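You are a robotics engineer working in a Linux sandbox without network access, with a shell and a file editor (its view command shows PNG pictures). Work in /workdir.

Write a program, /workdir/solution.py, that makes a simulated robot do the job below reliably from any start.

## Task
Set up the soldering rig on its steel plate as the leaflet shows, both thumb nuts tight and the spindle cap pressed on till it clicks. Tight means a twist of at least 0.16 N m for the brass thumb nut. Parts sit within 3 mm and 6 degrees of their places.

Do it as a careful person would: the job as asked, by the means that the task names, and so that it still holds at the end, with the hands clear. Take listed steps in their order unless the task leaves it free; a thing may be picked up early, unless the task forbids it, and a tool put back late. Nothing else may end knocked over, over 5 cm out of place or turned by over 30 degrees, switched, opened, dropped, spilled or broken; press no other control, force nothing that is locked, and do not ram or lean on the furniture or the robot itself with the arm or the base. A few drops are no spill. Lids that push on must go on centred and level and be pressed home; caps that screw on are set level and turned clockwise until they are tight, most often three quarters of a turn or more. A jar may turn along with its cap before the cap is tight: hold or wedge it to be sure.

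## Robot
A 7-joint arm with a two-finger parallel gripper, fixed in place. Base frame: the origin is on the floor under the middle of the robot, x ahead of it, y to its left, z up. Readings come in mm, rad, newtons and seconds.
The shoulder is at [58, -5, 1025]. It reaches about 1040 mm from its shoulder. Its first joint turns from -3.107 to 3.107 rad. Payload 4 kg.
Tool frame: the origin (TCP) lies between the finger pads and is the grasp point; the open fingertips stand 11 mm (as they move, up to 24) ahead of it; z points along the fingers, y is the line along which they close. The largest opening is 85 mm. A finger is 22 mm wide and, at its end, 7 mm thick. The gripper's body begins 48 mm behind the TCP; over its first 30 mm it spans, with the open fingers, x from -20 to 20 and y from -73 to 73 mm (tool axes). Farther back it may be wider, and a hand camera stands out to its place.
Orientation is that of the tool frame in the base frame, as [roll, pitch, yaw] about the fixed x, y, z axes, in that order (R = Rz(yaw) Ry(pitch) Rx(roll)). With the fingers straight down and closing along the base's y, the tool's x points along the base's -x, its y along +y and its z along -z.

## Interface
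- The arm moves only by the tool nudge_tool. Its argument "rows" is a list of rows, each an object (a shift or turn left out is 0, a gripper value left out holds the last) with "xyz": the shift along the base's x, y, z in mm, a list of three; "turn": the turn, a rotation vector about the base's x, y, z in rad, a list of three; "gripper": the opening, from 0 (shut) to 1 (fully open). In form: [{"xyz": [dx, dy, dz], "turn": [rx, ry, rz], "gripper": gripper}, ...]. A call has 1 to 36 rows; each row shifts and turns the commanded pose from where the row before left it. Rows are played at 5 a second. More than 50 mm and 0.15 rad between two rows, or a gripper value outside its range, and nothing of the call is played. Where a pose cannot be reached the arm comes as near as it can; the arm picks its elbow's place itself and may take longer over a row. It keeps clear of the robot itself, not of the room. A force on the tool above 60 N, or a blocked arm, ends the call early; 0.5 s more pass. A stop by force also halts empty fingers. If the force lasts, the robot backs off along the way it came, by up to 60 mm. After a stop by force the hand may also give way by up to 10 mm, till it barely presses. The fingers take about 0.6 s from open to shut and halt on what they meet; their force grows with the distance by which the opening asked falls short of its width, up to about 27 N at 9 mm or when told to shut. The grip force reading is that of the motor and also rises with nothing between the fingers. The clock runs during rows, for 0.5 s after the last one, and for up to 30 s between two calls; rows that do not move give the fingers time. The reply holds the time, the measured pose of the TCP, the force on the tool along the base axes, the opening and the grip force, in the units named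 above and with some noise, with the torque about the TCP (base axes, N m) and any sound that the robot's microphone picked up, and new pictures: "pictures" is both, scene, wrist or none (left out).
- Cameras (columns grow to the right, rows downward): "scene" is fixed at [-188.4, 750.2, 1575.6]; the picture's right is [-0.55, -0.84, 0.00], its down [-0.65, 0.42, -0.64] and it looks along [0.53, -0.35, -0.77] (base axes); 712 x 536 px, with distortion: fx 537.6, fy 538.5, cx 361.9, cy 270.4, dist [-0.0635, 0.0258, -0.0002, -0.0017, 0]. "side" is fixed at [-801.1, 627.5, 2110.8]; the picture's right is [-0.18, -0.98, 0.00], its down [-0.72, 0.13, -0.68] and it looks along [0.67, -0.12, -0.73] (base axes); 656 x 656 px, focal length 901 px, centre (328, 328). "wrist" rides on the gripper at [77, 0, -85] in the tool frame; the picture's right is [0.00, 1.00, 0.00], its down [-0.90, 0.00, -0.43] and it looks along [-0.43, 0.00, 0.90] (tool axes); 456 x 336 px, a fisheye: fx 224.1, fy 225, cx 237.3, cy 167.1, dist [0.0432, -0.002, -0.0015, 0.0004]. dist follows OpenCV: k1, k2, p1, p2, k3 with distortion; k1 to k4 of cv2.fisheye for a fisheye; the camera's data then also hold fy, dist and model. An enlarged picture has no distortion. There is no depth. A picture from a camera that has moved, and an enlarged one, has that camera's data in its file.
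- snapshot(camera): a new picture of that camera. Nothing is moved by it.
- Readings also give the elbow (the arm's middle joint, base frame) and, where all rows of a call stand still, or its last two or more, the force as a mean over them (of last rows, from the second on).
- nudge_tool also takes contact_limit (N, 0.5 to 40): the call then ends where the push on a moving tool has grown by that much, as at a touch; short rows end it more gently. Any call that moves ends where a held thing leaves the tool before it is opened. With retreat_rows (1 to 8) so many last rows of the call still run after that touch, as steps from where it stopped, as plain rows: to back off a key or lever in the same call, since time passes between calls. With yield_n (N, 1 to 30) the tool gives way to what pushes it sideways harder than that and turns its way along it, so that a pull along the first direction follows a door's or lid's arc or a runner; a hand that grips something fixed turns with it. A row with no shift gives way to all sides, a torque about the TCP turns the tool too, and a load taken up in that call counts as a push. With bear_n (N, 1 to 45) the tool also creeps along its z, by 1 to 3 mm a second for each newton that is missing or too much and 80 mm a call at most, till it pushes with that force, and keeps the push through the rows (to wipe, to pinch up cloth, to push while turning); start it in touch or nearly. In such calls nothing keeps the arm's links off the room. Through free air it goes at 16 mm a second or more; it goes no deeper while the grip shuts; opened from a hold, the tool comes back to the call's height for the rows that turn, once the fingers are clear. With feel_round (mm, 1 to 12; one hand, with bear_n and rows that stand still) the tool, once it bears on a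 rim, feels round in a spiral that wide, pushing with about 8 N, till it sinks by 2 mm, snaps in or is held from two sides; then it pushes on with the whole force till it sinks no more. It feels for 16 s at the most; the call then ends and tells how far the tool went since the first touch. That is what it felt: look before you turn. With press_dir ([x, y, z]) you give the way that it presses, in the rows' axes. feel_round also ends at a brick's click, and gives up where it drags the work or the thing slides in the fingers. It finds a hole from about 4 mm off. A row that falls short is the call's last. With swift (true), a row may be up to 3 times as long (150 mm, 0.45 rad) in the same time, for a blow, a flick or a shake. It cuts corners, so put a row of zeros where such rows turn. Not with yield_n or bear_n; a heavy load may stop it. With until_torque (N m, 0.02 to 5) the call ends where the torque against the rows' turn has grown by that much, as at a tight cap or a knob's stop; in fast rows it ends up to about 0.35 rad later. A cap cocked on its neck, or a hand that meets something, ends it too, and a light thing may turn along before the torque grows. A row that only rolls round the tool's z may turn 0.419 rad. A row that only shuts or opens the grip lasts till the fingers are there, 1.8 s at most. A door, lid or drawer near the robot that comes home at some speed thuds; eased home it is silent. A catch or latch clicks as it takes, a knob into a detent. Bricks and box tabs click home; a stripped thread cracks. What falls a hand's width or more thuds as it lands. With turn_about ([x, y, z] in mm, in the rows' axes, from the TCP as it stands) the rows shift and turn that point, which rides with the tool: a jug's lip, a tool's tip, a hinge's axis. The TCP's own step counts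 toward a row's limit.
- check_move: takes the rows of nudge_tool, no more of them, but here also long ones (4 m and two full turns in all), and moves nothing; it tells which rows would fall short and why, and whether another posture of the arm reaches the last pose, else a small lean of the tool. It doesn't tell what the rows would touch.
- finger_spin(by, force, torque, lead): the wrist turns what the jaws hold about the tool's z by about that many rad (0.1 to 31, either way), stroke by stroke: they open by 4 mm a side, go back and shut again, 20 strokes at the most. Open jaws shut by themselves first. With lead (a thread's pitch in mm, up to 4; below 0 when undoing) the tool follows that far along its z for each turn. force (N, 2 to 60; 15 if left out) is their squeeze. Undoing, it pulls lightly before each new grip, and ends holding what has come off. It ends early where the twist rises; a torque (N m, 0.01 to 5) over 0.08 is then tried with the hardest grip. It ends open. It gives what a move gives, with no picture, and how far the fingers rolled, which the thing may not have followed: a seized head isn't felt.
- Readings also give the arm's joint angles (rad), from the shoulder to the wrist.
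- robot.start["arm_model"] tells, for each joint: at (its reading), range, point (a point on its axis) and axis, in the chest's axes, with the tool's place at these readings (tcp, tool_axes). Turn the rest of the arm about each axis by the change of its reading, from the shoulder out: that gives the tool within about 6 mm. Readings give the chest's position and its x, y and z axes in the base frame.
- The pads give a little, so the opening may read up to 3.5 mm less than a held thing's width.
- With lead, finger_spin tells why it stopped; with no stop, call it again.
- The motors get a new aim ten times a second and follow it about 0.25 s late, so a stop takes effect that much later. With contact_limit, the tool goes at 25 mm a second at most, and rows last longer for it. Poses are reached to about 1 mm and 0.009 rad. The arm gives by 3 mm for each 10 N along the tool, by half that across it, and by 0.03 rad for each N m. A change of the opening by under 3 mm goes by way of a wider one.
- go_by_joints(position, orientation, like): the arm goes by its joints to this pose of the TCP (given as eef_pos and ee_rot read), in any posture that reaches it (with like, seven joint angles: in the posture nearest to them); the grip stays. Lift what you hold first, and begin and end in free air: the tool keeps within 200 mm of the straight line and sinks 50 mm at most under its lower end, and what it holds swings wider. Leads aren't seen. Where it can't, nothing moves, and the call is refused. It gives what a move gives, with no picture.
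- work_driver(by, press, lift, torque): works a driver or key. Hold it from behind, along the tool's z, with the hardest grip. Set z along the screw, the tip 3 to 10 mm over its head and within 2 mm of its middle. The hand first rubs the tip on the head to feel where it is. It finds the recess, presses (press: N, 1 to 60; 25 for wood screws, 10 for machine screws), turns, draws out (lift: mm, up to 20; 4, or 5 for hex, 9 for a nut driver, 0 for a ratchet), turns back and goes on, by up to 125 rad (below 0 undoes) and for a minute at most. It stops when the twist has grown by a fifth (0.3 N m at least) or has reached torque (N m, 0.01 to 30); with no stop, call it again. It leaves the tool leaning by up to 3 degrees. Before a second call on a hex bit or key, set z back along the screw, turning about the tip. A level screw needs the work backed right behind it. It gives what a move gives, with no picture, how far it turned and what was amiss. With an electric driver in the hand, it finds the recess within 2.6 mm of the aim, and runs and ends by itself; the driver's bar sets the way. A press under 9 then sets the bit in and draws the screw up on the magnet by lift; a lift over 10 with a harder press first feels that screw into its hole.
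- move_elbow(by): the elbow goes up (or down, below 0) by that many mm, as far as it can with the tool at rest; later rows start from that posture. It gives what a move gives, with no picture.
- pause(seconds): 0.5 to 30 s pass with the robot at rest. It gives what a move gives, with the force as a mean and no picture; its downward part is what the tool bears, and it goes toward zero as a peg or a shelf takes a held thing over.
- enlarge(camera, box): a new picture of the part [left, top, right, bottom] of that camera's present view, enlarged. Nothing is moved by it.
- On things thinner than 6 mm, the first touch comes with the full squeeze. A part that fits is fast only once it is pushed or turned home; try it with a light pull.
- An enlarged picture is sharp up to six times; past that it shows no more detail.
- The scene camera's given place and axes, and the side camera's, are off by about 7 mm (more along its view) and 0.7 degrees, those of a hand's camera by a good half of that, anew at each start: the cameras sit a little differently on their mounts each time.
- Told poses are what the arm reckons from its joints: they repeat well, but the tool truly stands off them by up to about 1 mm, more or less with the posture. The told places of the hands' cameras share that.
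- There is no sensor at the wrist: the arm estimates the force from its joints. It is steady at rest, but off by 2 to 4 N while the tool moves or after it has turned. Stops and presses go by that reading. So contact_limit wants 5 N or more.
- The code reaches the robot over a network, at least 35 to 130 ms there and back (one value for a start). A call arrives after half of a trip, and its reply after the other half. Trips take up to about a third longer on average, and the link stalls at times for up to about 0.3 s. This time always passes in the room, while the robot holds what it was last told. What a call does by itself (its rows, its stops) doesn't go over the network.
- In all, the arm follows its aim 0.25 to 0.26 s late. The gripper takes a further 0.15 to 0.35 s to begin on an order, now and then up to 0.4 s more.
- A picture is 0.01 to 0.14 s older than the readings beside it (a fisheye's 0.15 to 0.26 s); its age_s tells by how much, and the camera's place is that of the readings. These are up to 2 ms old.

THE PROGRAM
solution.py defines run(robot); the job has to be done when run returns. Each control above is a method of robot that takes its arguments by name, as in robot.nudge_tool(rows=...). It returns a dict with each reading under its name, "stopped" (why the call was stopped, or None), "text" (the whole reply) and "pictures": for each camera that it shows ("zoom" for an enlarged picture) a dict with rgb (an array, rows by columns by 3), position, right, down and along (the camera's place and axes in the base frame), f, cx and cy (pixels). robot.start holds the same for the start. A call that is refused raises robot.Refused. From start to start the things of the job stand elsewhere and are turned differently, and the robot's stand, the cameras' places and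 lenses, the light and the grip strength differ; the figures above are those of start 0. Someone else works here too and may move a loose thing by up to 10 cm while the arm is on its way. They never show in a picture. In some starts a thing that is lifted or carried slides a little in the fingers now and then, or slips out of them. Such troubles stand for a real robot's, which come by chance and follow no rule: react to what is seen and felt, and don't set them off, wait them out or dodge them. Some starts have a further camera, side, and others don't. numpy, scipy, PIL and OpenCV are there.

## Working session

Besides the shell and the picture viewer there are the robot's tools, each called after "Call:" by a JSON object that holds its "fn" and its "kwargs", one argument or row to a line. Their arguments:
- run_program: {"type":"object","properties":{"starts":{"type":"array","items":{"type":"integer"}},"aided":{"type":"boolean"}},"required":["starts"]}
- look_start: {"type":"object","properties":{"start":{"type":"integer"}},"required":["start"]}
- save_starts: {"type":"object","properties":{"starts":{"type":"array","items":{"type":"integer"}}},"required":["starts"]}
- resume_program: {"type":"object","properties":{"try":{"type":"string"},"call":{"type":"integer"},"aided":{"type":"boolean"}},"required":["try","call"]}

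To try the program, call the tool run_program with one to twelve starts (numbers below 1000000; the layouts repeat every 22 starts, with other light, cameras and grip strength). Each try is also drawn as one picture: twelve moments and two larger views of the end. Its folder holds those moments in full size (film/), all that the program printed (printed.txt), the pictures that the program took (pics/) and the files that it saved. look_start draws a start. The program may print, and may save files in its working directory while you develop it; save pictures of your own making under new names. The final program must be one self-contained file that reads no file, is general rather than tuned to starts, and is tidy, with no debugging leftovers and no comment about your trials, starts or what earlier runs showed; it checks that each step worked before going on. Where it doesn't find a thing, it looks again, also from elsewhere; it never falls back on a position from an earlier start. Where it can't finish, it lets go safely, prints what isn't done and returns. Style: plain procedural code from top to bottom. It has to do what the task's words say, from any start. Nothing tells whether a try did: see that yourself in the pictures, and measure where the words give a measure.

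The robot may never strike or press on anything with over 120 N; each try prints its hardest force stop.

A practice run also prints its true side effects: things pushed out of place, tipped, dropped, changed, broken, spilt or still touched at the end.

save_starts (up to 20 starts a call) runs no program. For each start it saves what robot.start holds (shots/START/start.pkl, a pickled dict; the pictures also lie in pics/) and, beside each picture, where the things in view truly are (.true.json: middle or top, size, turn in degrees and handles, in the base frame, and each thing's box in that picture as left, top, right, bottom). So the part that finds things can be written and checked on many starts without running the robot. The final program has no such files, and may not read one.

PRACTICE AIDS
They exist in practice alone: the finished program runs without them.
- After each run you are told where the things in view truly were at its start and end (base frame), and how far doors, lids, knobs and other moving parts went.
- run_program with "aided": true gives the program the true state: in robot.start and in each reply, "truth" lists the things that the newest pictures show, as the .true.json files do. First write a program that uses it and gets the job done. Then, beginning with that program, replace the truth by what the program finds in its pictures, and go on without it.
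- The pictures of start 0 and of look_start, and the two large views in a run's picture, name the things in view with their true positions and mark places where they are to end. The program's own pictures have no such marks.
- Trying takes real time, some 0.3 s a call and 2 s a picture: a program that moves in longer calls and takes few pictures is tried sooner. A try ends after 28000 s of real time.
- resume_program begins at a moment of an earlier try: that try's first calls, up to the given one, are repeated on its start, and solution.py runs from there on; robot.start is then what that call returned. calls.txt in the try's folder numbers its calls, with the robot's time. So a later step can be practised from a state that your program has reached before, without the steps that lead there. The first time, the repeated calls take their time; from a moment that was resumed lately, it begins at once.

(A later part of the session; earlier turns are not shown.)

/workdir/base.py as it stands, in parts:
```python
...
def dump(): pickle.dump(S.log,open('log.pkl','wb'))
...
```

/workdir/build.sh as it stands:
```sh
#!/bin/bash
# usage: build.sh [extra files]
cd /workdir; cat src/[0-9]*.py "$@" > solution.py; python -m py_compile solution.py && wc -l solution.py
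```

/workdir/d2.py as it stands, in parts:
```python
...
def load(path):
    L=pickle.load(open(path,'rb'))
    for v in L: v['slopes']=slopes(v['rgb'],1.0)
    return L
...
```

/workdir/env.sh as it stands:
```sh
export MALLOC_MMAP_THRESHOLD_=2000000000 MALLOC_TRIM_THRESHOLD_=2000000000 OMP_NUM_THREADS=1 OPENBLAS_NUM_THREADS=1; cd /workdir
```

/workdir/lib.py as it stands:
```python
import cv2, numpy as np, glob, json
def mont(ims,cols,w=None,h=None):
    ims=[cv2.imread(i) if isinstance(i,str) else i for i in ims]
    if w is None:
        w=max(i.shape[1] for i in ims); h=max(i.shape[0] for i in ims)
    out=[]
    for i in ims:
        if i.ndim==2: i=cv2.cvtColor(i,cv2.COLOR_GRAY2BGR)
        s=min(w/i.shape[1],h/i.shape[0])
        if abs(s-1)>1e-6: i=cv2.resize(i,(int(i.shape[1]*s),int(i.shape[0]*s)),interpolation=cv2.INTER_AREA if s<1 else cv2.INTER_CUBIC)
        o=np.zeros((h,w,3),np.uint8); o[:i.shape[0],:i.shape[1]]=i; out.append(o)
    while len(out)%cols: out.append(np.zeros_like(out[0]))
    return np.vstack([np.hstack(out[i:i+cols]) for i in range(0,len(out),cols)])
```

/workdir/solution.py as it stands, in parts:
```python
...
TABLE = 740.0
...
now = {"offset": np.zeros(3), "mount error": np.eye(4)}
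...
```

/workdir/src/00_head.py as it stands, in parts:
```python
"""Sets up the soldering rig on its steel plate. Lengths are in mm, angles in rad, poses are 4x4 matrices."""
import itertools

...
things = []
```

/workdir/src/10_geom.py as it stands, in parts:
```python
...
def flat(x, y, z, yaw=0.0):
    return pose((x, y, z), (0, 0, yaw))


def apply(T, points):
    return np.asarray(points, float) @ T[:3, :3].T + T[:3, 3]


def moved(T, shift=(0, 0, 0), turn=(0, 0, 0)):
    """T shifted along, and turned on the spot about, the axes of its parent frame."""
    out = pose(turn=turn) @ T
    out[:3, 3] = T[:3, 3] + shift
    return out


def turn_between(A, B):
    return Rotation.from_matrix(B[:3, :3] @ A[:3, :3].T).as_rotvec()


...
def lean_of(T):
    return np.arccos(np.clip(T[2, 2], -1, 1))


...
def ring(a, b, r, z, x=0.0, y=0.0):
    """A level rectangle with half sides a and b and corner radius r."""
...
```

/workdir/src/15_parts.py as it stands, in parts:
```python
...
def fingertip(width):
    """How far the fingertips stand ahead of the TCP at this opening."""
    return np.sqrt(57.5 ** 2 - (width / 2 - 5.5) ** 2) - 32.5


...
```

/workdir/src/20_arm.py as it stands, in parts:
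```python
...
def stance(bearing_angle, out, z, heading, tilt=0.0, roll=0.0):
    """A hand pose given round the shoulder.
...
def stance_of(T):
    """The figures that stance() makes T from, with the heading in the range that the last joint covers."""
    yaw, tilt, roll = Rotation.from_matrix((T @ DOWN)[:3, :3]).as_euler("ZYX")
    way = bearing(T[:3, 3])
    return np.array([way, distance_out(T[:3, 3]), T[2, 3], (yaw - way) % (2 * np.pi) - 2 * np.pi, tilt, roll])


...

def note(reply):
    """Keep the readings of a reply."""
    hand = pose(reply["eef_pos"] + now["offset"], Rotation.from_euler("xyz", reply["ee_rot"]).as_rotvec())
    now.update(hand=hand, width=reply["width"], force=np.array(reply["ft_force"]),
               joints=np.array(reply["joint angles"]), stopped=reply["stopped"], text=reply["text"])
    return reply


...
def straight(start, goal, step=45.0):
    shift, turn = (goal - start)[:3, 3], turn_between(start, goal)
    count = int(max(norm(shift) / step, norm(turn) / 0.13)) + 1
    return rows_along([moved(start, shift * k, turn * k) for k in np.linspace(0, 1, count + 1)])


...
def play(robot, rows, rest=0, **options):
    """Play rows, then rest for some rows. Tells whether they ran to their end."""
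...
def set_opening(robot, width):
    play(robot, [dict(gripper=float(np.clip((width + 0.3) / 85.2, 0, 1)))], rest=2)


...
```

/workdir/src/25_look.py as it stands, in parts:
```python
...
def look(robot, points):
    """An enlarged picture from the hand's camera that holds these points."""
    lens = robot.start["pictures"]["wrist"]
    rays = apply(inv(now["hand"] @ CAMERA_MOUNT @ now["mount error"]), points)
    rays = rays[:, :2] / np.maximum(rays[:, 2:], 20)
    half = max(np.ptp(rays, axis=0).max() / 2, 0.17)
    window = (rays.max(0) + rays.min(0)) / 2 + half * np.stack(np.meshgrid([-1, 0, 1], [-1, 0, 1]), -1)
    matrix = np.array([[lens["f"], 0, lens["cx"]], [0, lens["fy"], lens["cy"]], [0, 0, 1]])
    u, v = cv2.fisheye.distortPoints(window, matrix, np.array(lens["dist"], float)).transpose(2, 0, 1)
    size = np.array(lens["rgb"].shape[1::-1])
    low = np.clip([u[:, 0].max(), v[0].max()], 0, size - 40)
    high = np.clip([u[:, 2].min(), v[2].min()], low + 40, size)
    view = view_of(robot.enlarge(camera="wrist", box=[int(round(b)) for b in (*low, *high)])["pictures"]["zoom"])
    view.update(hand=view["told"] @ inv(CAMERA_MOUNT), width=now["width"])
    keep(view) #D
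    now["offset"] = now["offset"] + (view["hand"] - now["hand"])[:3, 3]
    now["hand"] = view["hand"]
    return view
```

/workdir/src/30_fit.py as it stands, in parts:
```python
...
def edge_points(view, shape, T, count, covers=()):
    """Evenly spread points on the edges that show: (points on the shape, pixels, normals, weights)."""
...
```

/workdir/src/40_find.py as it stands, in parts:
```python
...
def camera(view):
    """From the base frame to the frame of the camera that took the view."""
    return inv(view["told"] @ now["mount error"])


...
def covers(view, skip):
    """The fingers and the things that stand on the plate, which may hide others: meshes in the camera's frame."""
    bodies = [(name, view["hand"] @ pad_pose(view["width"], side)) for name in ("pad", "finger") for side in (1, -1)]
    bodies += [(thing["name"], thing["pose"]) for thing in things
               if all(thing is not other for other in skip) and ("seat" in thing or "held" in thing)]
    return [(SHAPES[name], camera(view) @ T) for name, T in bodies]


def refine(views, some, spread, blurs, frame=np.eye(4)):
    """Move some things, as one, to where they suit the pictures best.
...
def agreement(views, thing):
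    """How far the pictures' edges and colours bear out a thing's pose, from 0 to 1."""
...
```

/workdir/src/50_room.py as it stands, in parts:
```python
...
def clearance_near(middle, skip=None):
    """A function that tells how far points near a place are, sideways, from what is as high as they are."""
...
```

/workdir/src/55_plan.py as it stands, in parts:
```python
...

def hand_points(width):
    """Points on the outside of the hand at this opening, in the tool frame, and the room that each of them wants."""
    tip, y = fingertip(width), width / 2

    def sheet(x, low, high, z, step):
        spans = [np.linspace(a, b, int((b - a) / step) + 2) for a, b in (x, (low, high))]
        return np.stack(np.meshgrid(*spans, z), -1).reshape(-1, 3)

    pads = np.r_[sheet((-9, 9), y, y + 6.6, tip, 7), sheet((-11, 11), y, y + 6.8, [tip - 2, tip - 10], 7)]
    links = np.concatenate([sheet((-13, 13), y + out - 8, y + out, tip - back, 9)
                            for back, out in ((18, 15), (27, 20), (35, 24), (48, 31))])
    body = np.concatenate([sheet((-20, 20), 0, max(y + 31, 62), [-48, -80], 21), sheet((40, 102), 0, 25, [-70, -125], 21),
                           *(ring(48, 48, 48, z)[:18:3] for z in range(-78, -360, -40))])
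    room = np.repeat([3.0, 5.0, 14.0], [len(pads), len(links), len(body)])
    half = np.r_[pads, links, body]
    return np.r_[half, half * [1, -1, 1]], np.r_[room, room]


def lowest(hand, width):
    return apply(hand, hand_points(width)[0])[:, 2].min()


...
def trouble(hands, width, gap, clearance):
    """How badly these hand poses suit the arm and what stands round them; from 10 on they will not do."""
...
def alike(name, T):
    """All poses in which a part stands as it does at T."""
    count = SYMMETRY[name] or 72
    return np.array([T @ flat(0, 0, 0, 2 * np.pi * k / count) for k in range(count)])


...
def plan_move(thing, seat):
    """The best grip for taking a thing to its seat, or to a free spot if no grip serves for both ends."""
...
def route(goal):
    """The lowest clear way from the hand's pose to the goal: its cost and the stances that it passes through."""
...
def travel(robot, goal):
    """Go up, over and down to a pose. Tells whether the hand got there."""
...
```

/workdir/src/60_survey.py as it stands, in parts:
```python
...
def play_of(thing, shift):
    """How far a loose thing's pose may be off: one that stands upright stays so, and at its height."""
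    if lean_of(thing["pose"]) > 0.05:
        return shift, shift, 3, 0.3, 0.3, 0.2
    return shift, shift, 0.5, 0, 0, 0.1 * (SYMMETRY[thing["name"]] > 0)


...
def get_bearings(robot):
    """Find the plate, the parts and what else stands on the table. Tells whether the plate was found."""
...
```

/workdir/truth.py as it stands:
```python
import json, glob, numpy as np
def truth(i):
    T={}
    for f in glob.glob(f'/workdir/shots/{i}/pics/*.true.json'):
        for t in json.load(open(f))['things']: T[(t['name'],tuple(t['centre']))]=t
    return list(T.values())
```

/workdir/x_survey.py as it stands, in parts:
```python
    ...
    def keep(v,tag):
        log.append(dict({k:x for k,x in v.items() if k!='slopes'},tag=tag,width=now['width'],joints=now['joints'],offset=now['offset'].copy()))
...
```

```bash
. /workdir/env.sh && python - <<'E'
s=open('src/20_arm.py').read()
s=s.replace('''    now.update(hand=hand, width=reply["width"], force=np.array(reply["ft_force"]),
               joints=np.array(reply["joint angles"]), stopped=reply["stopped"], text=reply["text"])
    return reply
''','''    now.update(width=reply["width"], force=np.array(reply["ft_force"]), torque=np.array(reply["ft_torque"]),
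               joints=np.array(reply["joint angles"]), stopped=reply["stopped"], text=reply["text"])
    hand_is_at(hand)
    return reply
''').replace('''def note(reply)''','''def hand_is_at(hand):
    now["hand"] = hand
    for thing in things:
        if "held" in thing:
            thing["pose"] = hand @ thing["held"]


def note(reply)''')
open('src/20_arm.py','w').write(s)
s=open('src/25_look.py').read()
s=s.replace('''    now["hand"] = view["hand"]
''','''    hand_is_at(view["hand"])
''').replace('robot.start["pictures"]["wrist"]','now["lens"]').replace("    keep(view) #D\n","")
open('src/25_look.py','w').write(s)
E
cat > src/05_debug.py <<'E'
import pickle, time #D
np.set_printoptions(precision=2, suppress=True, linewidth=200) #D
DEBUG = dict(calls=0, shown=0) #D
def say(*a): #D
    print(f"[{DEBUG['calls']}]", *[round(float(x), 2) if isinstance(x, (float, np.floating)) else x for x in a]) #D
class Counting: #D
    def __init__(self, robot): self.robot, self.start, self.Refused = robot, robot.start, robot.Refused #D
    def __getattr__(self, name): #D
        def call(**kw): #D
            DEBUG["calls"] += 1 #D
            reply = getattr(self.robot, name)(**kw) #D
            if reply.get("stopped") or "sound" in reply["text"] or "heard" in reply["text"]: say("   >", name, reply.get("stopped"), [l for l in reply["text"].split("\n") if "sound" in l or "heard" in l]) #D
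            return reply #D
        return call #D
def show(view, some, tag): #D
    im = np.ascontiguousarray(np.clip(view["rgb"][..., ::-1] * 1.3, 0, 255).astype("u1")) #D
    for thing in some: #D
        _, px, _, w = edge_points(view, SHAPES[thing["name"]], camera(view) @ thing["pose"], 200, covers(view, [thing])) #D
        for q, ww in zip(px, w): cv2.circle(im, tuple(int(v) for v in np.round(q * 16)), 9, (255, 0, 255) if ww > .5 else (255, 255, 0), -1, cv2.LINE_AA, 4) #D
    cv2.putText(im, f"{DEBUG['calls']} {tag}", (4, 16), 0, .55, (0, 0, 255), 2) #D
    cv2.imwrite(f"d{DEBUG['calls']:04d}_{tag}.jpg", im) #D
def save_state(tag): #D
    pickle.dump((DEBUG["calls"], {k: (v.astype("f2") if k == "room" else v) for k, v in now.items()}, things), open(f"state_{tag}.pkl", "wb")); say("STATE", tag) #D
def six(T): return np.r_[T[:3, 3], np.degrees(Rotation.from_matrix(T[:3, :3]).as_rotvec())] #D
E
cat > src/70_handle.py <<'E'
# ---------------------------------------------------------------- picking up and putting down

def look_at(robot, thing, margin):
    corners = apply(thing["pose"], SHAPES[thing["name"]]["corners"])
    return look(robot, (corners + margin * ring(1, 1, 1, 0)[::4, None]).reshape(-1, 3))


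def top_of(thing):
    return apply(thing["pose"], SHAPES[thing["name"]]["corners"])[:, 2].max()


def forget(thing):
    things[:] = [other for other in things if other is not thing]


def beside(hover):
    """A pose above and beside this one, for a second view."""
    poses = np.array([moved(hover, 70 * way + [0, 0, 50]) for way in ring(1, 1, 1, 0)[::3]])
    sideways = np.abs((poses - hover)[:, :3, 3] @ hover[:3, 1]) / 70
    return poses[(trouble(poses, now["width"], 0, clearance_near(hover[:3, 3])) - sideways).argmin()]


def pick_up(robot, thing, plan):
    """Look closely at a thing, grip it and lift it. Tells whether it is in the hand."""
    name, before = thing["name"], thing["pose"]
    rise = (0, 0, top_of(thing) - lowest(plan["hand"], plan["width"]) + 20)
    set_opening(robot, plan["width"] + 2 * plan["gap"])
    views = []
    for goal in (beside(moved(plan["hand"], rise)), moved(plan["hand"], rise)):
        travel(robot, goal)
        views.append(look_at(robot, thing, 14))
    refine(views, [thing], play_of(thing, 3), (4, 3) + FINE)
    say("  two views", six(thing["pose"] @ inv(before))[3:], (thing["pose"] - before)[:3, 3], "z", thing["pose"][2, 3] - TABLE, agreement(views[:1], thing)) #D
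    refine(views[1:], [thing], play_of(thing, 1) * np.array([1, 1, 0.1, 0.2, 0.2, 1]), FINE[2:])
    score = agreement(views[1:], thing)
    say("  near view", (thing["pose"] - before)[:3, 3], score, np.array(thing["why"])); show(views[1], [thing], "pick_" + name) #D
    if score < PLAUSIBLE:
        forget(thing)
        return False
    hand = thing["pose"] @ inv(before) @ plan["hand"]
    play(robot, straight(now["hand"], moved(hand, np.subtract(rise, (0, 0, 15)))), rest=1)
    play(robot, straight(now["hand"], hand), contact_limit=8)
    say("  down", six(inv(hand) @ now["hand"]), now["force"]) #D
    if now["hand"][2, 3] < hand[2, 3] + 2.5:
        play(robot, [dict(gripper=0)], rest=2)
        say("  gripped", now["width"], plan["width"], six(inv(hand) @ now["hand"]), now["force"]) #D
        if -4.5 < now["width"] - plan["width"] < 2.5:
            shift = (inv(now["hand"]) @ thing["pose"] - inv(hand) @ thing["pose"])[:3, 3] * [1, 0, 1]
            thing["held"] = moved(plan["held"], shift)
            thing["width"] = now["width"]
        else:
            set_opening(robot, plan["width"] + 2 * plan["gap"])
    play(robot, straight(now["hand"], moved(now["hand"], rise), 12), rest=1)
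    return "held" in thing and still_held(robot, thing)


def still_held(robot, thing):
    """Check that a thing is still in the hand, and find how it lies there."""
    if now["width"] < thing["width"] - 4:
        say("  LOST", now["width"]) #D
        forget(thing)
        return False
    view = look_at(robot, thing, 6)
    trials = []
    for spread, blurs in (((0.7, 0.1, 0.25, 0.005, 0.03, 0.005), FINE[2:]), ((5, 0.1, 5, 0.005, 0.3, 0.005), (6, 4, 3) + FINE)):
        thing["pose"] = now["hand"] @ thing["held"]
        refine([view], [thing], spread, blurs, now["hand"])
        trials.append((agreement([view], thing), inv(now["hand"]) @ thing["pose"]))
        say("  in hand", (trials[-1][1] - thing["held"])[:3, 3], np.degrees(turn_between(thing["held"], trials[-1][1])), trials[-1][0], np.array(thing["why"])) #D
    thing["held"] = trials[int(trials[1][0] > 1.3 * trials[0][0] + 0.02)][1]
    hand_is_at(now["hand"])
    show(view, [thing], "hand_" + thing["name"]) #D
    return True


def rig():
    return things[:1] + [thing for thing in things if "seat" in thing]


def find_rig(robot, spot):
    """Find the plate and what stands on it anew, from where the hand is."""
    view = look(robot, spot + ring(85, 85, 85, 0))
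    before = things[0]["pose"] #D
    refine([view], rig(), (2, 2, 0.5, 0.002, 0.002, 0.01), FINE)
    say("  rig", (things[0]["pose"] - before)[:3, 3], np.degrees(turn_between(before, things[0]["pose"])), agreement([view], things[0])) #D
    return view


def let_go(robot, thing, rise):
    set_opening(robot, thing["width"] + 7)
    del thing["held"]
    play(robot, straight(now["hand"], moved(now["hand"], (0, 0, rise)), 12), rest=2)


def lower(robot, thing, goal, depth):
    """Bring a held thing from above to a pose, by feel for the last part. Gives the height by which it falls short."""
    hand = goal @ inv(thing["held"])
    for rise in (depth + 6, depth + 2.5):
        play(robot, straight(now["hand"], moved(hand, (0, 0, rise))), rest=1)
    say("  aim", six(inv(hand) @ now["hand"]), (now["hand"] - hand)[:3, 3], now["force"]) #D
    play(robot, straight(now["hand"], moved(hand, (0, 0, -1.5))), contact_limit=9)
    say("  lowered", (now["hand"] - hand)[:3, 3], now["force"]) #D
    return now["hand"][2, 3] - hand[2, 3]


E
cat > src/80_job.py <<'E'
# ---------------------------------------------------------------- the job

# The leaflet's steps: the part, what it goes on, its seat there, and from how high above that it is guided.
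STEPS = [("spacer", "plate", flat(*STUDS[0], 10), 41), ("spacer", "plate", flat(*STUDS[1], 10), 41),
         ("carrier", "plate", flat(-38, -48, 28), 23),
         ("board", "carrier", flat(0, 0, 5.8), 4),
         ("clamp", "plate", flat(*STUDS[0], 33.8), 17), ("clamp", "plate", flat(*STUDS[1], 33.8, np.pi), 17),
         ("nut", "plate", flat(*STUDS[0], 41.6), 10), ("nut", "plate", flat(*STUDS[1], 41.6), 10),
         ("cradle", "plate", flat(38, 72, 10), 8), ("dish", "plate", flat(-84, 22, 10), 4),
         ("jar", "plate", flat(62, 22, 10), 7), ("tin", "plate", flat(-8, 22, 10), 7),
         ("sponge", "plate", flat(-84, 22, 11.9), 11),
         ("spindle", "plate", flat(86, -44, 14.1), 11),
         ("spool", "spindle", flat(0, 0, 13.4), 41),
         ("cap", "spindle", flat(0, 0, 43), 11),
         ("iron", "plate", flat(2.8, 72, 35.9, np.pi), 12)]


def do_step(robot, name, base_name, seat, depth):
    base = next(thing for thing in rig() if thing["name"] == base_name)
    if base_name == "carrier":
        base["pose"] = min(alike("carrier", base["pose"]), key=lambda T: norm(turn_between(T, things[0]["pose"])))
    for attempt in range(3):
        loose = [thing for thing in things if thing["name"] == name and "seat" not in thing]
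        if not loose:
            return False
        thing = max(loose, key=lambda thing: -lean_of(thing["pose"]))
        plan = plan_move(thing, base["pose"] @ seat)
        say(name, "cost", plan["cost"], plan["direct"], "gap", plan["gap"], "pick", np.degrees(stance_of(plan["hand"])[3:]), "place", np.degrees(stance_of(plan["goal"] @ inv(plan["held"]))[3:])) #D
        if not pick_up(robot, thing, plan):
            continue
        relative = inv(base["pose"]) @ plan["goal"]
        travel(robot, moved(plan["goal"], (0, 0, depth + 12)) @ inv(thing["held"]))
        if not still_held(robot, thing):
            continue
        view = find_rig(robot, plan["goal"][:3, 3])
        show(view, rig() + [thing], "rig_" + name) #D
        goal = base["pose"] @ relative
        save_state(f"hover{DEBUG['calls']}") if name in ("nut", "cap") else None #D
        short = lower(robot, thing, goal, depth)
        if name == "nut": return False #D
        let_go(robot, thing, top_of(thing) - lowest(now["hand"], now["width"]) + 25)
        thing.update(pose=base["pose"] @ seat if not SYMMETRY[name] else moved(goal, (0, 0, -DROPS.get(name, 0))), seat=seat)
        view = find_rig(robot, goal[:3, 3])
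        before = thing["pose"]
        view = look_at(robot, thing, 10)
        refine([view], [thing], (1, 1, 0.2, 0.01, 0.01, 0.03 * (SYMMETRY[name] > 0)), FINE)
        say("  placed", (thing["pose"] - before)[:3, 3], np.degrees(turn_between(before, thing["pose"])), agreement([view], thing)); show(view, [thing], "placed_" + name) #D
        return True
    return False


def run(robot):
    robot = Counting(robot) #D
    now["lens"] = robot.start["pictures"]["wrist"]
    note(robot.start)
    get_bearings(robot)
    save_state("survey") #D
    for k, step in enumerate(STEPS):
        if not do_step(robot, *step):
            break
        save_state(k) #D
    print(" " * 2500) #D
E
./build.sh; sleep 400; cat /tmp/o1 /tmp/o2
```

```text
1301 solution.py
0 True 98 [0.   0.04 0.  ] [] cap d999.0 y0.00 s0.46 z-0.5 l0 | nut d239.3 y0.00 s0.36 z-0.4 l0 | tin d0.1 y0.00 s0.19 z-0.0 l0 | iron d2.5 y0.03 s0.18 z-0.1 l0
2 True 82 [-0.03  0.05 -0.04] ['dish'] cap d999.0 y0.00 s0.44 z-0.3 l0 | nut d248.8 y0.00 s0.29 z-0.1 l0 | iron d0.5 y0.00 s0.17 z-0.3 l0 | tin d0.4 y0.00 s0.13 z0.1 l0
4 True 106 [ 0.01  0.1  -0.01] [] cap d999.0 y0.00 s0.55 z-0.1 l0 | nut d262.3 y0.00 s0.29 z-0.6 l0 | tin d0.5 y0.00 s0.20 z-0.0 l0
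6 True 125 [-0.03  0.07 -0.02] [] cap d999.0 y0.00 s0.55 z-0.9 l0 | nut d999.0 y0.00 s0.27 z-0.2 l0 | iron d2.3 y0.02 s0.26 z0.0 l0 | cradle d0.3 y0.00 s0.19 z-0.1 l0 | tin d0.4 y0.00 s0.18 z0.1 l0 | dish d0.3 y0.00 s0.17 z0.2 l0 | nut d999.0 y0.00 s0.25 z10.4 l96
1 True 102 [-0.02 -0.01  0.01] [] cap d999.0 y0.00 s0.61 z-0.3 l0 | nut d77.3 y0.00 s0.41 z-0.1 l0 | tin d0.1 y0.00 s0.18 z-0.0 l0
3 True 100 [-0.05  0.13 -0.03] [] cap d999.0 y0.00 s0.54 z-0.6 l0 | nut d217.5 y0.00 s0.51 z-0.4 l0 | cradle d1.3 y0.00 s0.38 z-0.0 l0 | dish d0.6 y0.00 s0.16 z-0.3 l0 | tin d1.8 y0.00 s0.16 z0.0 l0
5 True 122 [ 0.02  0.03 -0.02] [] cap d999.0 y0.00 s0.57 z-0.2 l0 | nut d201.4 y0.00 s0.37 z0.3 l0 | tin d0.1 y0.00 s0.20 z0.1 l0
7 True 105 [ 0.01  0.08 -0.  ] [] cap d999.0 y0.00 s0.48 z-1.0 l0 | nut d167.0 y0.00 s0.31 z-0.9 l0 | dish d0.6 y0.01 s0.18 z-0.3 l0 | cradle d0.4 y0.00 s0.18 z-0.1 l0 | tin d0.3 y0.00 s0.14 z-0.1 l0
```

Call:
{"fn": "run_program", "kwargs": {
  "starts": [0,1,8]
}}

```text
start 0: the program crashed; ended at 23 s after 24 calls; force stops 0; side effects: none; picture: runs/011_start0/film.png
truly, at the start (base frame, mm): steel base plate middle [410.0, 453.0, 765.0], turned -45.0 degrees; green carrier plate middle [311.0, 327.0, 758.0], turned -48.0 degrees; blue repair board middle [249.0, 610.0, 758.0], turned -45.0 degrees; black spacer middle [202.0, 718.0, 749.0], turned 55.0 degrees; red toe clamp middle [177.0, 593.0, 757.0], turned -45.0 degrees; black spacer middle [172.0, 677.0, 749.0], turned 147.0 degrees; red toe clamp middle [228.0, 542.0, 757.0], turned -45.0 degrees; reel spindle middle [208.0, 385.0, 767.0], turned 151.0 degrees; blue solder spool middle [445.0, 182.0, 754.0], turned 123.0 degrees; square steel dish middle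 [341.0, 680.0, 746.0], turned 35.0 degrees; yellow tip sponge middle [119.0, 643.0, 749.0], turned -147.0 degrees; brass wool tin middle [697.0, 263.0, 755.0], turned 23.0 degrees; shut flux jar middle [626.0, 308.0, 760.0], turned 31.0 degrees; grey iron cradle middle [742.0, 358.0, 757.0], turned -106.0 degrees; cordless iron middle [551.0, 158.0, 749.0], turned 32.0 degrees; brass thumb nut middle [526.0, 291.0, 746.0], turned 174.0 degrees
truly, at the end (base frame, mm): steel base plate middle [410.0, 453.0, 765.0], turned -45.0 degrees; green carrier plate middle [311.0, 327.0, 758.0], turned -48.0 degrees; blue repair board middle [249.0, 610.0, 758.0], turned -45.0 degrees; black spacer middle [202.0, 718.0, 749.0], turned 55.0 degrees; red toe clamp middle [177.0, 593.0, 757.0], turned -45.0 degrees; black spacer middle [172.0, 677.0, 749.0], turned 147.0 degrees; red toe clamp middle [228.0, 542.0, 757.0], turned -45.0 degrees; reel spindle middle [208.0, 385.0, 767.0], turned 151.0 degrees; blue solder spool middle [445.0, 182.0, 754.0], turned 123.0 degrees; square steel dish middle [341.0, 680.0, 746.0], turned 35.0 degrees; yellow tip sponge middle [119.0, 643.0, 749.0], turned -147.0 degrees; brass wool tin middle [697.0, 263.0, 755.0], turned 23.0 degrees; shut flux jar middle [626.0, 308.0, 760.0], turned 31.0 degrees; grey iron cradle middle [742.0, 358.0, 757.0], turned -106.0 degrees; cordless iron middle [551.0, 158.0, 749.0], turned 32.0 degrees; brass thumb nut middle [526.0, 291.0, 746.0], turned 174.0 degrees
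d carrier [311.41 327.48 754.49] 0.0 0.24
[24] found dish [340.48 679.42 739.86] 0.0 0.23
[24] found tin [696.94 263.51 739.98] 0.0 0.19
[24] found iron [549.6  160.76 739.93] 0.0 0.19
[24] STATE survey
solution.py:884: RuntimeWarning: Mean of empty slice.
  return flat(x, 0, 0, np.radians(way - 90) + turn) @ moved(hand, (-touching[:, 0].mean(), 0, rise))
  ret = ret.dtype.type(ret / rcount)
solution.py:827: RuntimeWarning: invalid value encountered in cast
  column, row = np.moveaxis(np.rint(points[..., :2] - middle[:2] + 260).astype(int).clip(0, 519), -1, 0)
  r = _umath_linalg.det(a, signature=signature)
Traceback (most recent call last):
  File "solution.py", line 1298, in run
    if not do_step(robot, *step):
           ~~~~~~~^^^^^^^^^^^^^^
  File "solution.py", line 1267, in do_step
    say(name, "cost", plan["cost"], plan["direct"], "gap", plan["gap"], "pick", np.degrees(stance_of(plan["hand"])[3:]), "place", np.degrees(stance_of(plan["goal"] @ inv(plan["held"]))[3:])) #D
                                                                                           ~~~~~~~~~^^^^^^^^^^^^^^
  File "solution.py", line 294, in stance_of
    yaw, tilt, roll = Rotation.from_matrix((T @ DOWN)[:3, :3]).as_euler("ZYX")
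                      ~~~~~~~~~~~~~~~~~~~~^^^^^^^^^^^^^^^^^^^^
  File "scipy/spatial/transform/_rotation.pyx", line 1159, in scipy.spatial.transform._rotation.Rotation.from_matrix
numpy.linalg.LinAlgError: SVD did not converge

start 1: the program crashed; ended at 23 s after 24 calls; force stops 0; side effects: none; picture: runs/011_start1/film.png
truly, at the start (base frame, mm): steel base plate middle [413.0, 369.0, 765.0], turned -43.0 degrees; green carrier plate middle [312.0, 272.0, 758.0], turned -44.0 degrees; blue repair board middle [253.0, 508.0, 758.0], turned -53.0 degrees; black spacer middle [90.0, 572.0, 749.0], turned 122.0 degrees; red toe clamp middle [180.0, 502.0, 757.0], turned -53.0 degrees; black spacer middle [298.0, 606.0, 749.0], turned -140.0 degrees; red toe clamp middle [223.0, 444.0, 757.0], turned -53.0 degrees; reel spindle middle [359.0, 598.0, 767.0], turned 69.0 degrees; blue solder spool middle [498.0, 54.0, 754.0], turned -60.0 degrees; square steel dish middle [321.0, 711.0, 746.0], turned -8.0 degrees; yellow tip sponge middle [186.0, 641.0, 749.0], turned -22.0 degrees; brass wool tin middle [403.0, 171.0, 755.0], turned 55.0 degrees; shut flux jar middle [747.0, 250.0, 760.0], turned 99.0 degrees; grey iron cradle middle [550.0, 432.0, 757.0], turned 142.0 degrees; cordless iron middle [611.0, 252.0, 749.0], turned -120.0 degrees; brass thumb nut middle [422.0, 569.0, 746.0], turned -165.0 degrees
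truly, at the end (base frame, mm): steel base plate middle [413.0, 369.0, 765.0], turned -43.0 degrees; green carrier plate middle [312.0, 272.0, 758.0], turned -44.0 degrees; blue repair board middle [253.0, 508.0, 758.0], turned -53.0 degrees; black spacer middle [90.0, 572.0, 749.0], turned 122.0 degrees; red toe clamp middle [180.0, 502.0, 757.0], turned -53.0 degrees; black spacer middle [298.0, 606.0, 749.0], turned -140.0 degrees; red toe clamp middle [223.0, 444.0, 757.0], turned -53.0 degrees; reel spindle middle [359.0, 598.0, 767.0], turned 69.0 degrees; blue solder spool middle [498.0, 54.0, 754.0], turned -60.0 degrees; square steel dish middle [321.0, 711.0, 746.0], turned -8.0 degrees; yellow tip sponge middle [186.0, 641.0, 749.0], turned -22.0 degrees; brass wool tin middle [403.0, 171.0, 755.0], turned 55.0 degrees; shut flux jar middle [747.0, 250.0, 760.0], turned 99.0 degrees; grey iron cradle middle [550.0, 432.0, 757.0], turned 142.0 degrees; cordless iron middle [611.0, 252.0, 749.0], turned -120.0 degrees; brass thumb nut middle [422.0, 569.0, 746.0], turned -165.0 degrees
ound jar [749.09 250.31 739.73] 0.0 0.23
[24] found iron [612.13 251.48 739.63] 0.0 0.22
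[24] found cradle [551.   432.08 739.83] 0.0 0.2
[24] found tin [403.3  170.72 740.09] 0.0 0.17
[24] STATE survey
solution.py:884: RuntimeWarning: Mean of empty slice.
  return flat(x, 0, 0, np.radians(way - 90) + turn) @ moved(hand, (-touching[:, 0].mean(), 0, rise))
  ret = ret.dtype.type(ret / rcount)
solution.py:827: RuntimeWarning: invalid value encountered in cast
  column, row = np.moveaxis(np.rint(points[..., :2] - middle[:2] + 260).astype(int).clip(0, 519), -1, 0)
  r = _umath_linalg.det(a, signature=signature)
Traceback (most recent call last):
  File "solution.py", line 1298, in run
    if not do_step(robot, *step):
           ~~~~~~~^^^^^^^^^^^^^^
  File "solution.py", line 1267, in do_step
    say(name, "cost", plan["cost"], plan["direct"], "gap", plan["gap"], "pick", np.degrees(stance_of(plan["hand"])[3:]), "place", np.degrees(stance_of(plan["goal"] @ inv(plan["held"]))[3:])) #D
                                                                                           ~~~~~~~~~^^^^^^^^^^^^^^
  File "solution.py", line 294, in stance_of
    yaw, tilt, roll = Rotation.from_matrix((T @ DOWN)[:3, :3]).as_euler("ZYX")
                      ~~~~~~~~~~~~~~~~~~~~^^^^^^^^^^^^^^^^^^^^
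  File "scipy/spatial/transform/_rotation.pyx", line 1159, in scipy.spatial.transform._rotation.Rotation.from_matrix
numpy.linalg.LinAlgError: SVD did not converge

start 8: the program crashed; ended at 20 s after 24 calls; force stops 0; side effects: none; picture: runs/011_start8/film.png
truly, at the start (base frame, mm): steel base plate middle [392.0, 341.0, 765.0], turned -47.0 degrees; green carrier plate middle [261.0, 248.0, 758.0], turned -50.0 degrees; blue repair board middle [196.0, 493.0, 758.0], turned -47.0 degrees; black spacer middle [246.0, 687.0, 749.0], turned -51.0 degrees; red toe clamp middle [124.0, 479.0, 757.0], turned -47.0 degrees; black spacer middle [201.0, 612.0, 749.0], turned 62.0 degrees; red toe clamp middle [174.0, 426.0, 757.0], turned -47.0 degrees; reel spindle middle [242.0, 558.0, 767.0], turned -164.0 degrees; blue solder spool middle [545.0, 382.0, 754.0], turned 120.0 degrees; square steel dish middle [362.0, 553.0, 746.0], turned -50.0 degrees; yellow tip sponge middle [278.0, 629.0, 749.0], turned 122.0 degrees; brass wool tin middle [373.0, 104.0, 755.0], turned 16.0 degrees; shut flux jar middle [561.0, 227.0, 760.0], turned -22.0 degrees; grey iron cradle middle [642.0, 269.0, 757.0], turned -31.0 degrees; cordless iron middle [518.0, 31.0, 749.0], turned 13.0 degrees; brass thumb nut middle [104.0, 558.0, 746.0], turned 173.0 degrees
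truly, at the end (base frame, mm): steel base plate middle [392.0, 341.0, 765.0], turned -47.0 degrees; green carrier plate middle [261.0, 248.0, 758.0], turned -50.0 degrees; blue repair board middle [196.0, 493.0, 758.0], turned -47.0 degrees; black spacer middle [246.0, 687.0, 749.0], turned -51.0 degrees; red toe clamp middle [124.0, 479.0, 757.0], turned -47.0 degrees; black spacer middle [201.0, 612.0, 749.0], turned 62.0 degrees; red toe clamp middle [174.0, 426.0, 757.0], turned -47.0 degrees; reel spindle middle [242.0, 558.0, 767.0], turned -164.0 degrees; blue solder spool middle [545.0, 382.0, 754.0], turned 120.0 degrees; square steel dish middle [362.0, 553.0, 746.0], turned -50.0 degrees; yellow tip sponge middle [278.0, 629.0, 749.0], turned 122.0 degrees; brass wool tin middle [373.0, 104.0, 755.0], turned 16.0 degrees; shut flux jar middle [561.0, 227.0, 760.0], turned -22.0 degrees; grey iron cradle middle [642.0, 269.0, 757.0], turned -31.0 degrees; cordless iron middle [518.0, 31.0, 749.0], turned 13.0 degrees; brass thumb nut middle [104.0, 558.0, 746.0], turned 173.0 degrees
und jar [561.45 226.99 739.83] 0.0 0.27
[24] found cradle [641.26 269.97 739.91] 0.0 0.25
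[24] found dish [361.16 553.25 739.74] 0.0 0.21
[24] found tin [372.99 104.   740.03] 0.0 0.21
[24] STATE survey
solution.py:884: RuntimeWarning: Mean of empty slice.
  return flat(x, 0, 0, np.radians(way - 90) + turn) @ moved(hand, (-touching[:, 0].mean(), 0, rise))
  ret = ret.dtype.type(ret / rcount)
solution.py:827: RuntimeWarning: invalid value encountered in cast
  column, row = np.moveaxis(np.rint(points[..., :2] - middle[:2] + 260).astype(int).clip(0, 519), -1, 0)
  r = _umath_linalg.det(a, signature=signature)
Traceback (most recent call last):
  File "solution.py", line 1298, in run
    if not do_step(robot, *step):
           ~~~~~~~^^^^^^^^^^^^^^
  File "solution.py", line 1267, in do_step
    say(name, "cost", plan["cost"], plan["direct"], "gap", plan["gap"], "pick", np.degrees(stance_of(plan["hand"])[3:]), "place", np.degrees(stance_of(plan["goal"] @ inv(plan["held"]))[3:])) #D
                                                                                           ~~~~~~~~~^^^^^^^^^^^^^^
  File "solution.py", line 294, in stance_of
    yaw, tilt, roll = Rotation.from_matrix((T @ DOWN)[:3, :3]).as_euler("ZYX")
                      ~~~~~~~~~~~~~~~~~~~~^^^^^^^^^^^^^^^^^^^^
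  File "scipy/spatial/transform/_rotation.pyx", line 1159, in scipy.spatial.transform._rotation.Rotation.from_matrix
numpy.linalg.LinAlgError: SVD did not converge
```

```bash
. /workdir/env.sh && python - <<'E'
s=open('src/55_plan.py').read()
s=s.replace('''    return apply(hand, hand_points(width)[0])[:, 2].min()
''','''    """The height of the finger pads' lowest corner."""
    corners = itertools.product((-9, 9), (-width / 2, width / 2), [fingertip(width)])
    return apply(hand, list(corners))[:, 2].min()
''')
s=s.replace("def hand_points(width):","@functools.cache\ndef hand_points(width):")
open('src/55_plan.py','w').write(s)
s=open('src/00_head.py').read()
s=s.replace("import itertools","import functools\nimport itertools")
open('src/00_head.py','w').write(s)
E
cat > t5.py <<'E'
from d2 import *
import d2; d2.say=lambda *a: None
for i in [int(a) for a in sys.argv[1:]]:
    n_,t_=pickle.load(open(f'/tmp/state{i}.pkl','rb')); now.clear(); now.update(n_); things[:]=t_; out=[]; t=time.time()
    now['hand']=stance(now['bearing'],540,1060,-1.57)
    for name,bn,seat,depth in STEPS:
        base=next(g for g in rig() if g['name']==bn)
        loose=[g for g in things if g['name']==name and 'seat' not in g]
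        if not loose: out.append(name+' MISSING'); continue
        g=loose[0]
        for k in range(3):
            p=plan_move(g,base['pose']@seat); a=np.degrees(stance_of(p['hand'])); B=p['goal']@inv(p['held']); b=np.degrees(stance_of(B))
            now['width']=p['width']+2*p['gap']; h=moved(p['hand'],(0,0,top_of(g)-lowest(p['hand'],p['width'])+20)); r1=route(h); now['hand']=h
            g['held']=p['held']; now['width']=p['width']; h=moved(B,(0,0,depth+12)); r2=route(h); now['hand']=h; del g['held']
            if p['cost']>1 or abs(a[4])>1 or max(r1[0],r2[0])>250: out.append(f"{name}{'' if p['direct'] else '*'} c{p['cost']:.1f} g{p['gap']} h{a[3]:.0f}/{b[3]:.0f} t{a[4]:.0f}/{b[4]:.0f} r{r1[0]:.0f}/{r2[0]:.0f}")
            g['pose']=p['goal']
            if p['direct']: break
        g['pose']=base['pose']@seat; g['seat']=seat
    print(i,int(time.time()-t),' | '.join(out),flush=True)
E
sleep 200; tail -n +5 /tmp/o1 /tmp/o2 | sed 's/cap d999.0 y0.00 s0.[3-9][0-9] z[-0-9.]* l0 | //; s/nut d[0-9.]* y0.00 s0.[2-9][0-9] z-*0[0-9.]* l0 | //g'; python t5.py 0
```

```text
==> /tmp/o1 <==
8 True 129 [-0.    0.01 -0.01] [] nut d315.1 y0.00 s0.31 z0.1 l0
10 True 432 [-0.04  0.01  0.  ] [] iron d2.6 y0.04 s0.23 z-0.2 l0 | tin d0.1 y0.00 s0.13 z-0.1 l0
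12 True 134 [-0.    0.01 -0.02] [] tin d0.1 y0.00 s0.17 z0.1 l0

==> /tmp/o2 <==
9 True 106 [-0.05  0.09 -0.02] [] tin d0.8 y0.00 s0.18 z0.0 l0
11 True 446 [-0.05  0.01  0.  ] [] nut d999.0 y0.00 s0.41 z-1.0 l0 | iron d0.3 y0.00 s0.19 z-0.3 l0 | tin d0.1 y0.00 s0.18 z0.0 l0 | dish d0.3 y0.02 s0.17 z-0.2 l0 | cradle d0.3 y0.00 s0.16 z-0.2 l0 | nut d999.0 y0.00 s0.17 z13.5 l78
13 True 126 [ 0.    0.02 -0.01] [] tin d0.6 y0.00 s0.18 z-0.1 l0 | spindle d0.2 y0.00 s0.17 z0.3 l0
0 131 spacer c0.0 g6 h-305/-108 t-5/-5 r2695/88 | spacer c0.2 g6 h-179/-95 t10/10 r29/37 | board* c7.4 g6 h-118/-301 t-0/0 r19/136 | board* c7.4 g6 h-301/-301 t0/0 r2/14 | board* c7.4 g6 h-301/-301 t0/0 r2/14 | nut c0.1 g6 h-179/-95 t5/5 r42/42 | cradle c1.1 g6 h-314/-93 t-20/-20 r139/147 | dish c0.4 g6 h-212/-195 t10/10 r75/15 | tin c0.0 g6 h-53/-58 t-5/-5 r38/57 | sponge c1.0 g6 h-142/-105 t5/5 r44/25 | spool c0.0 g6 h-171/-89 t-5/-5 r50/50
```

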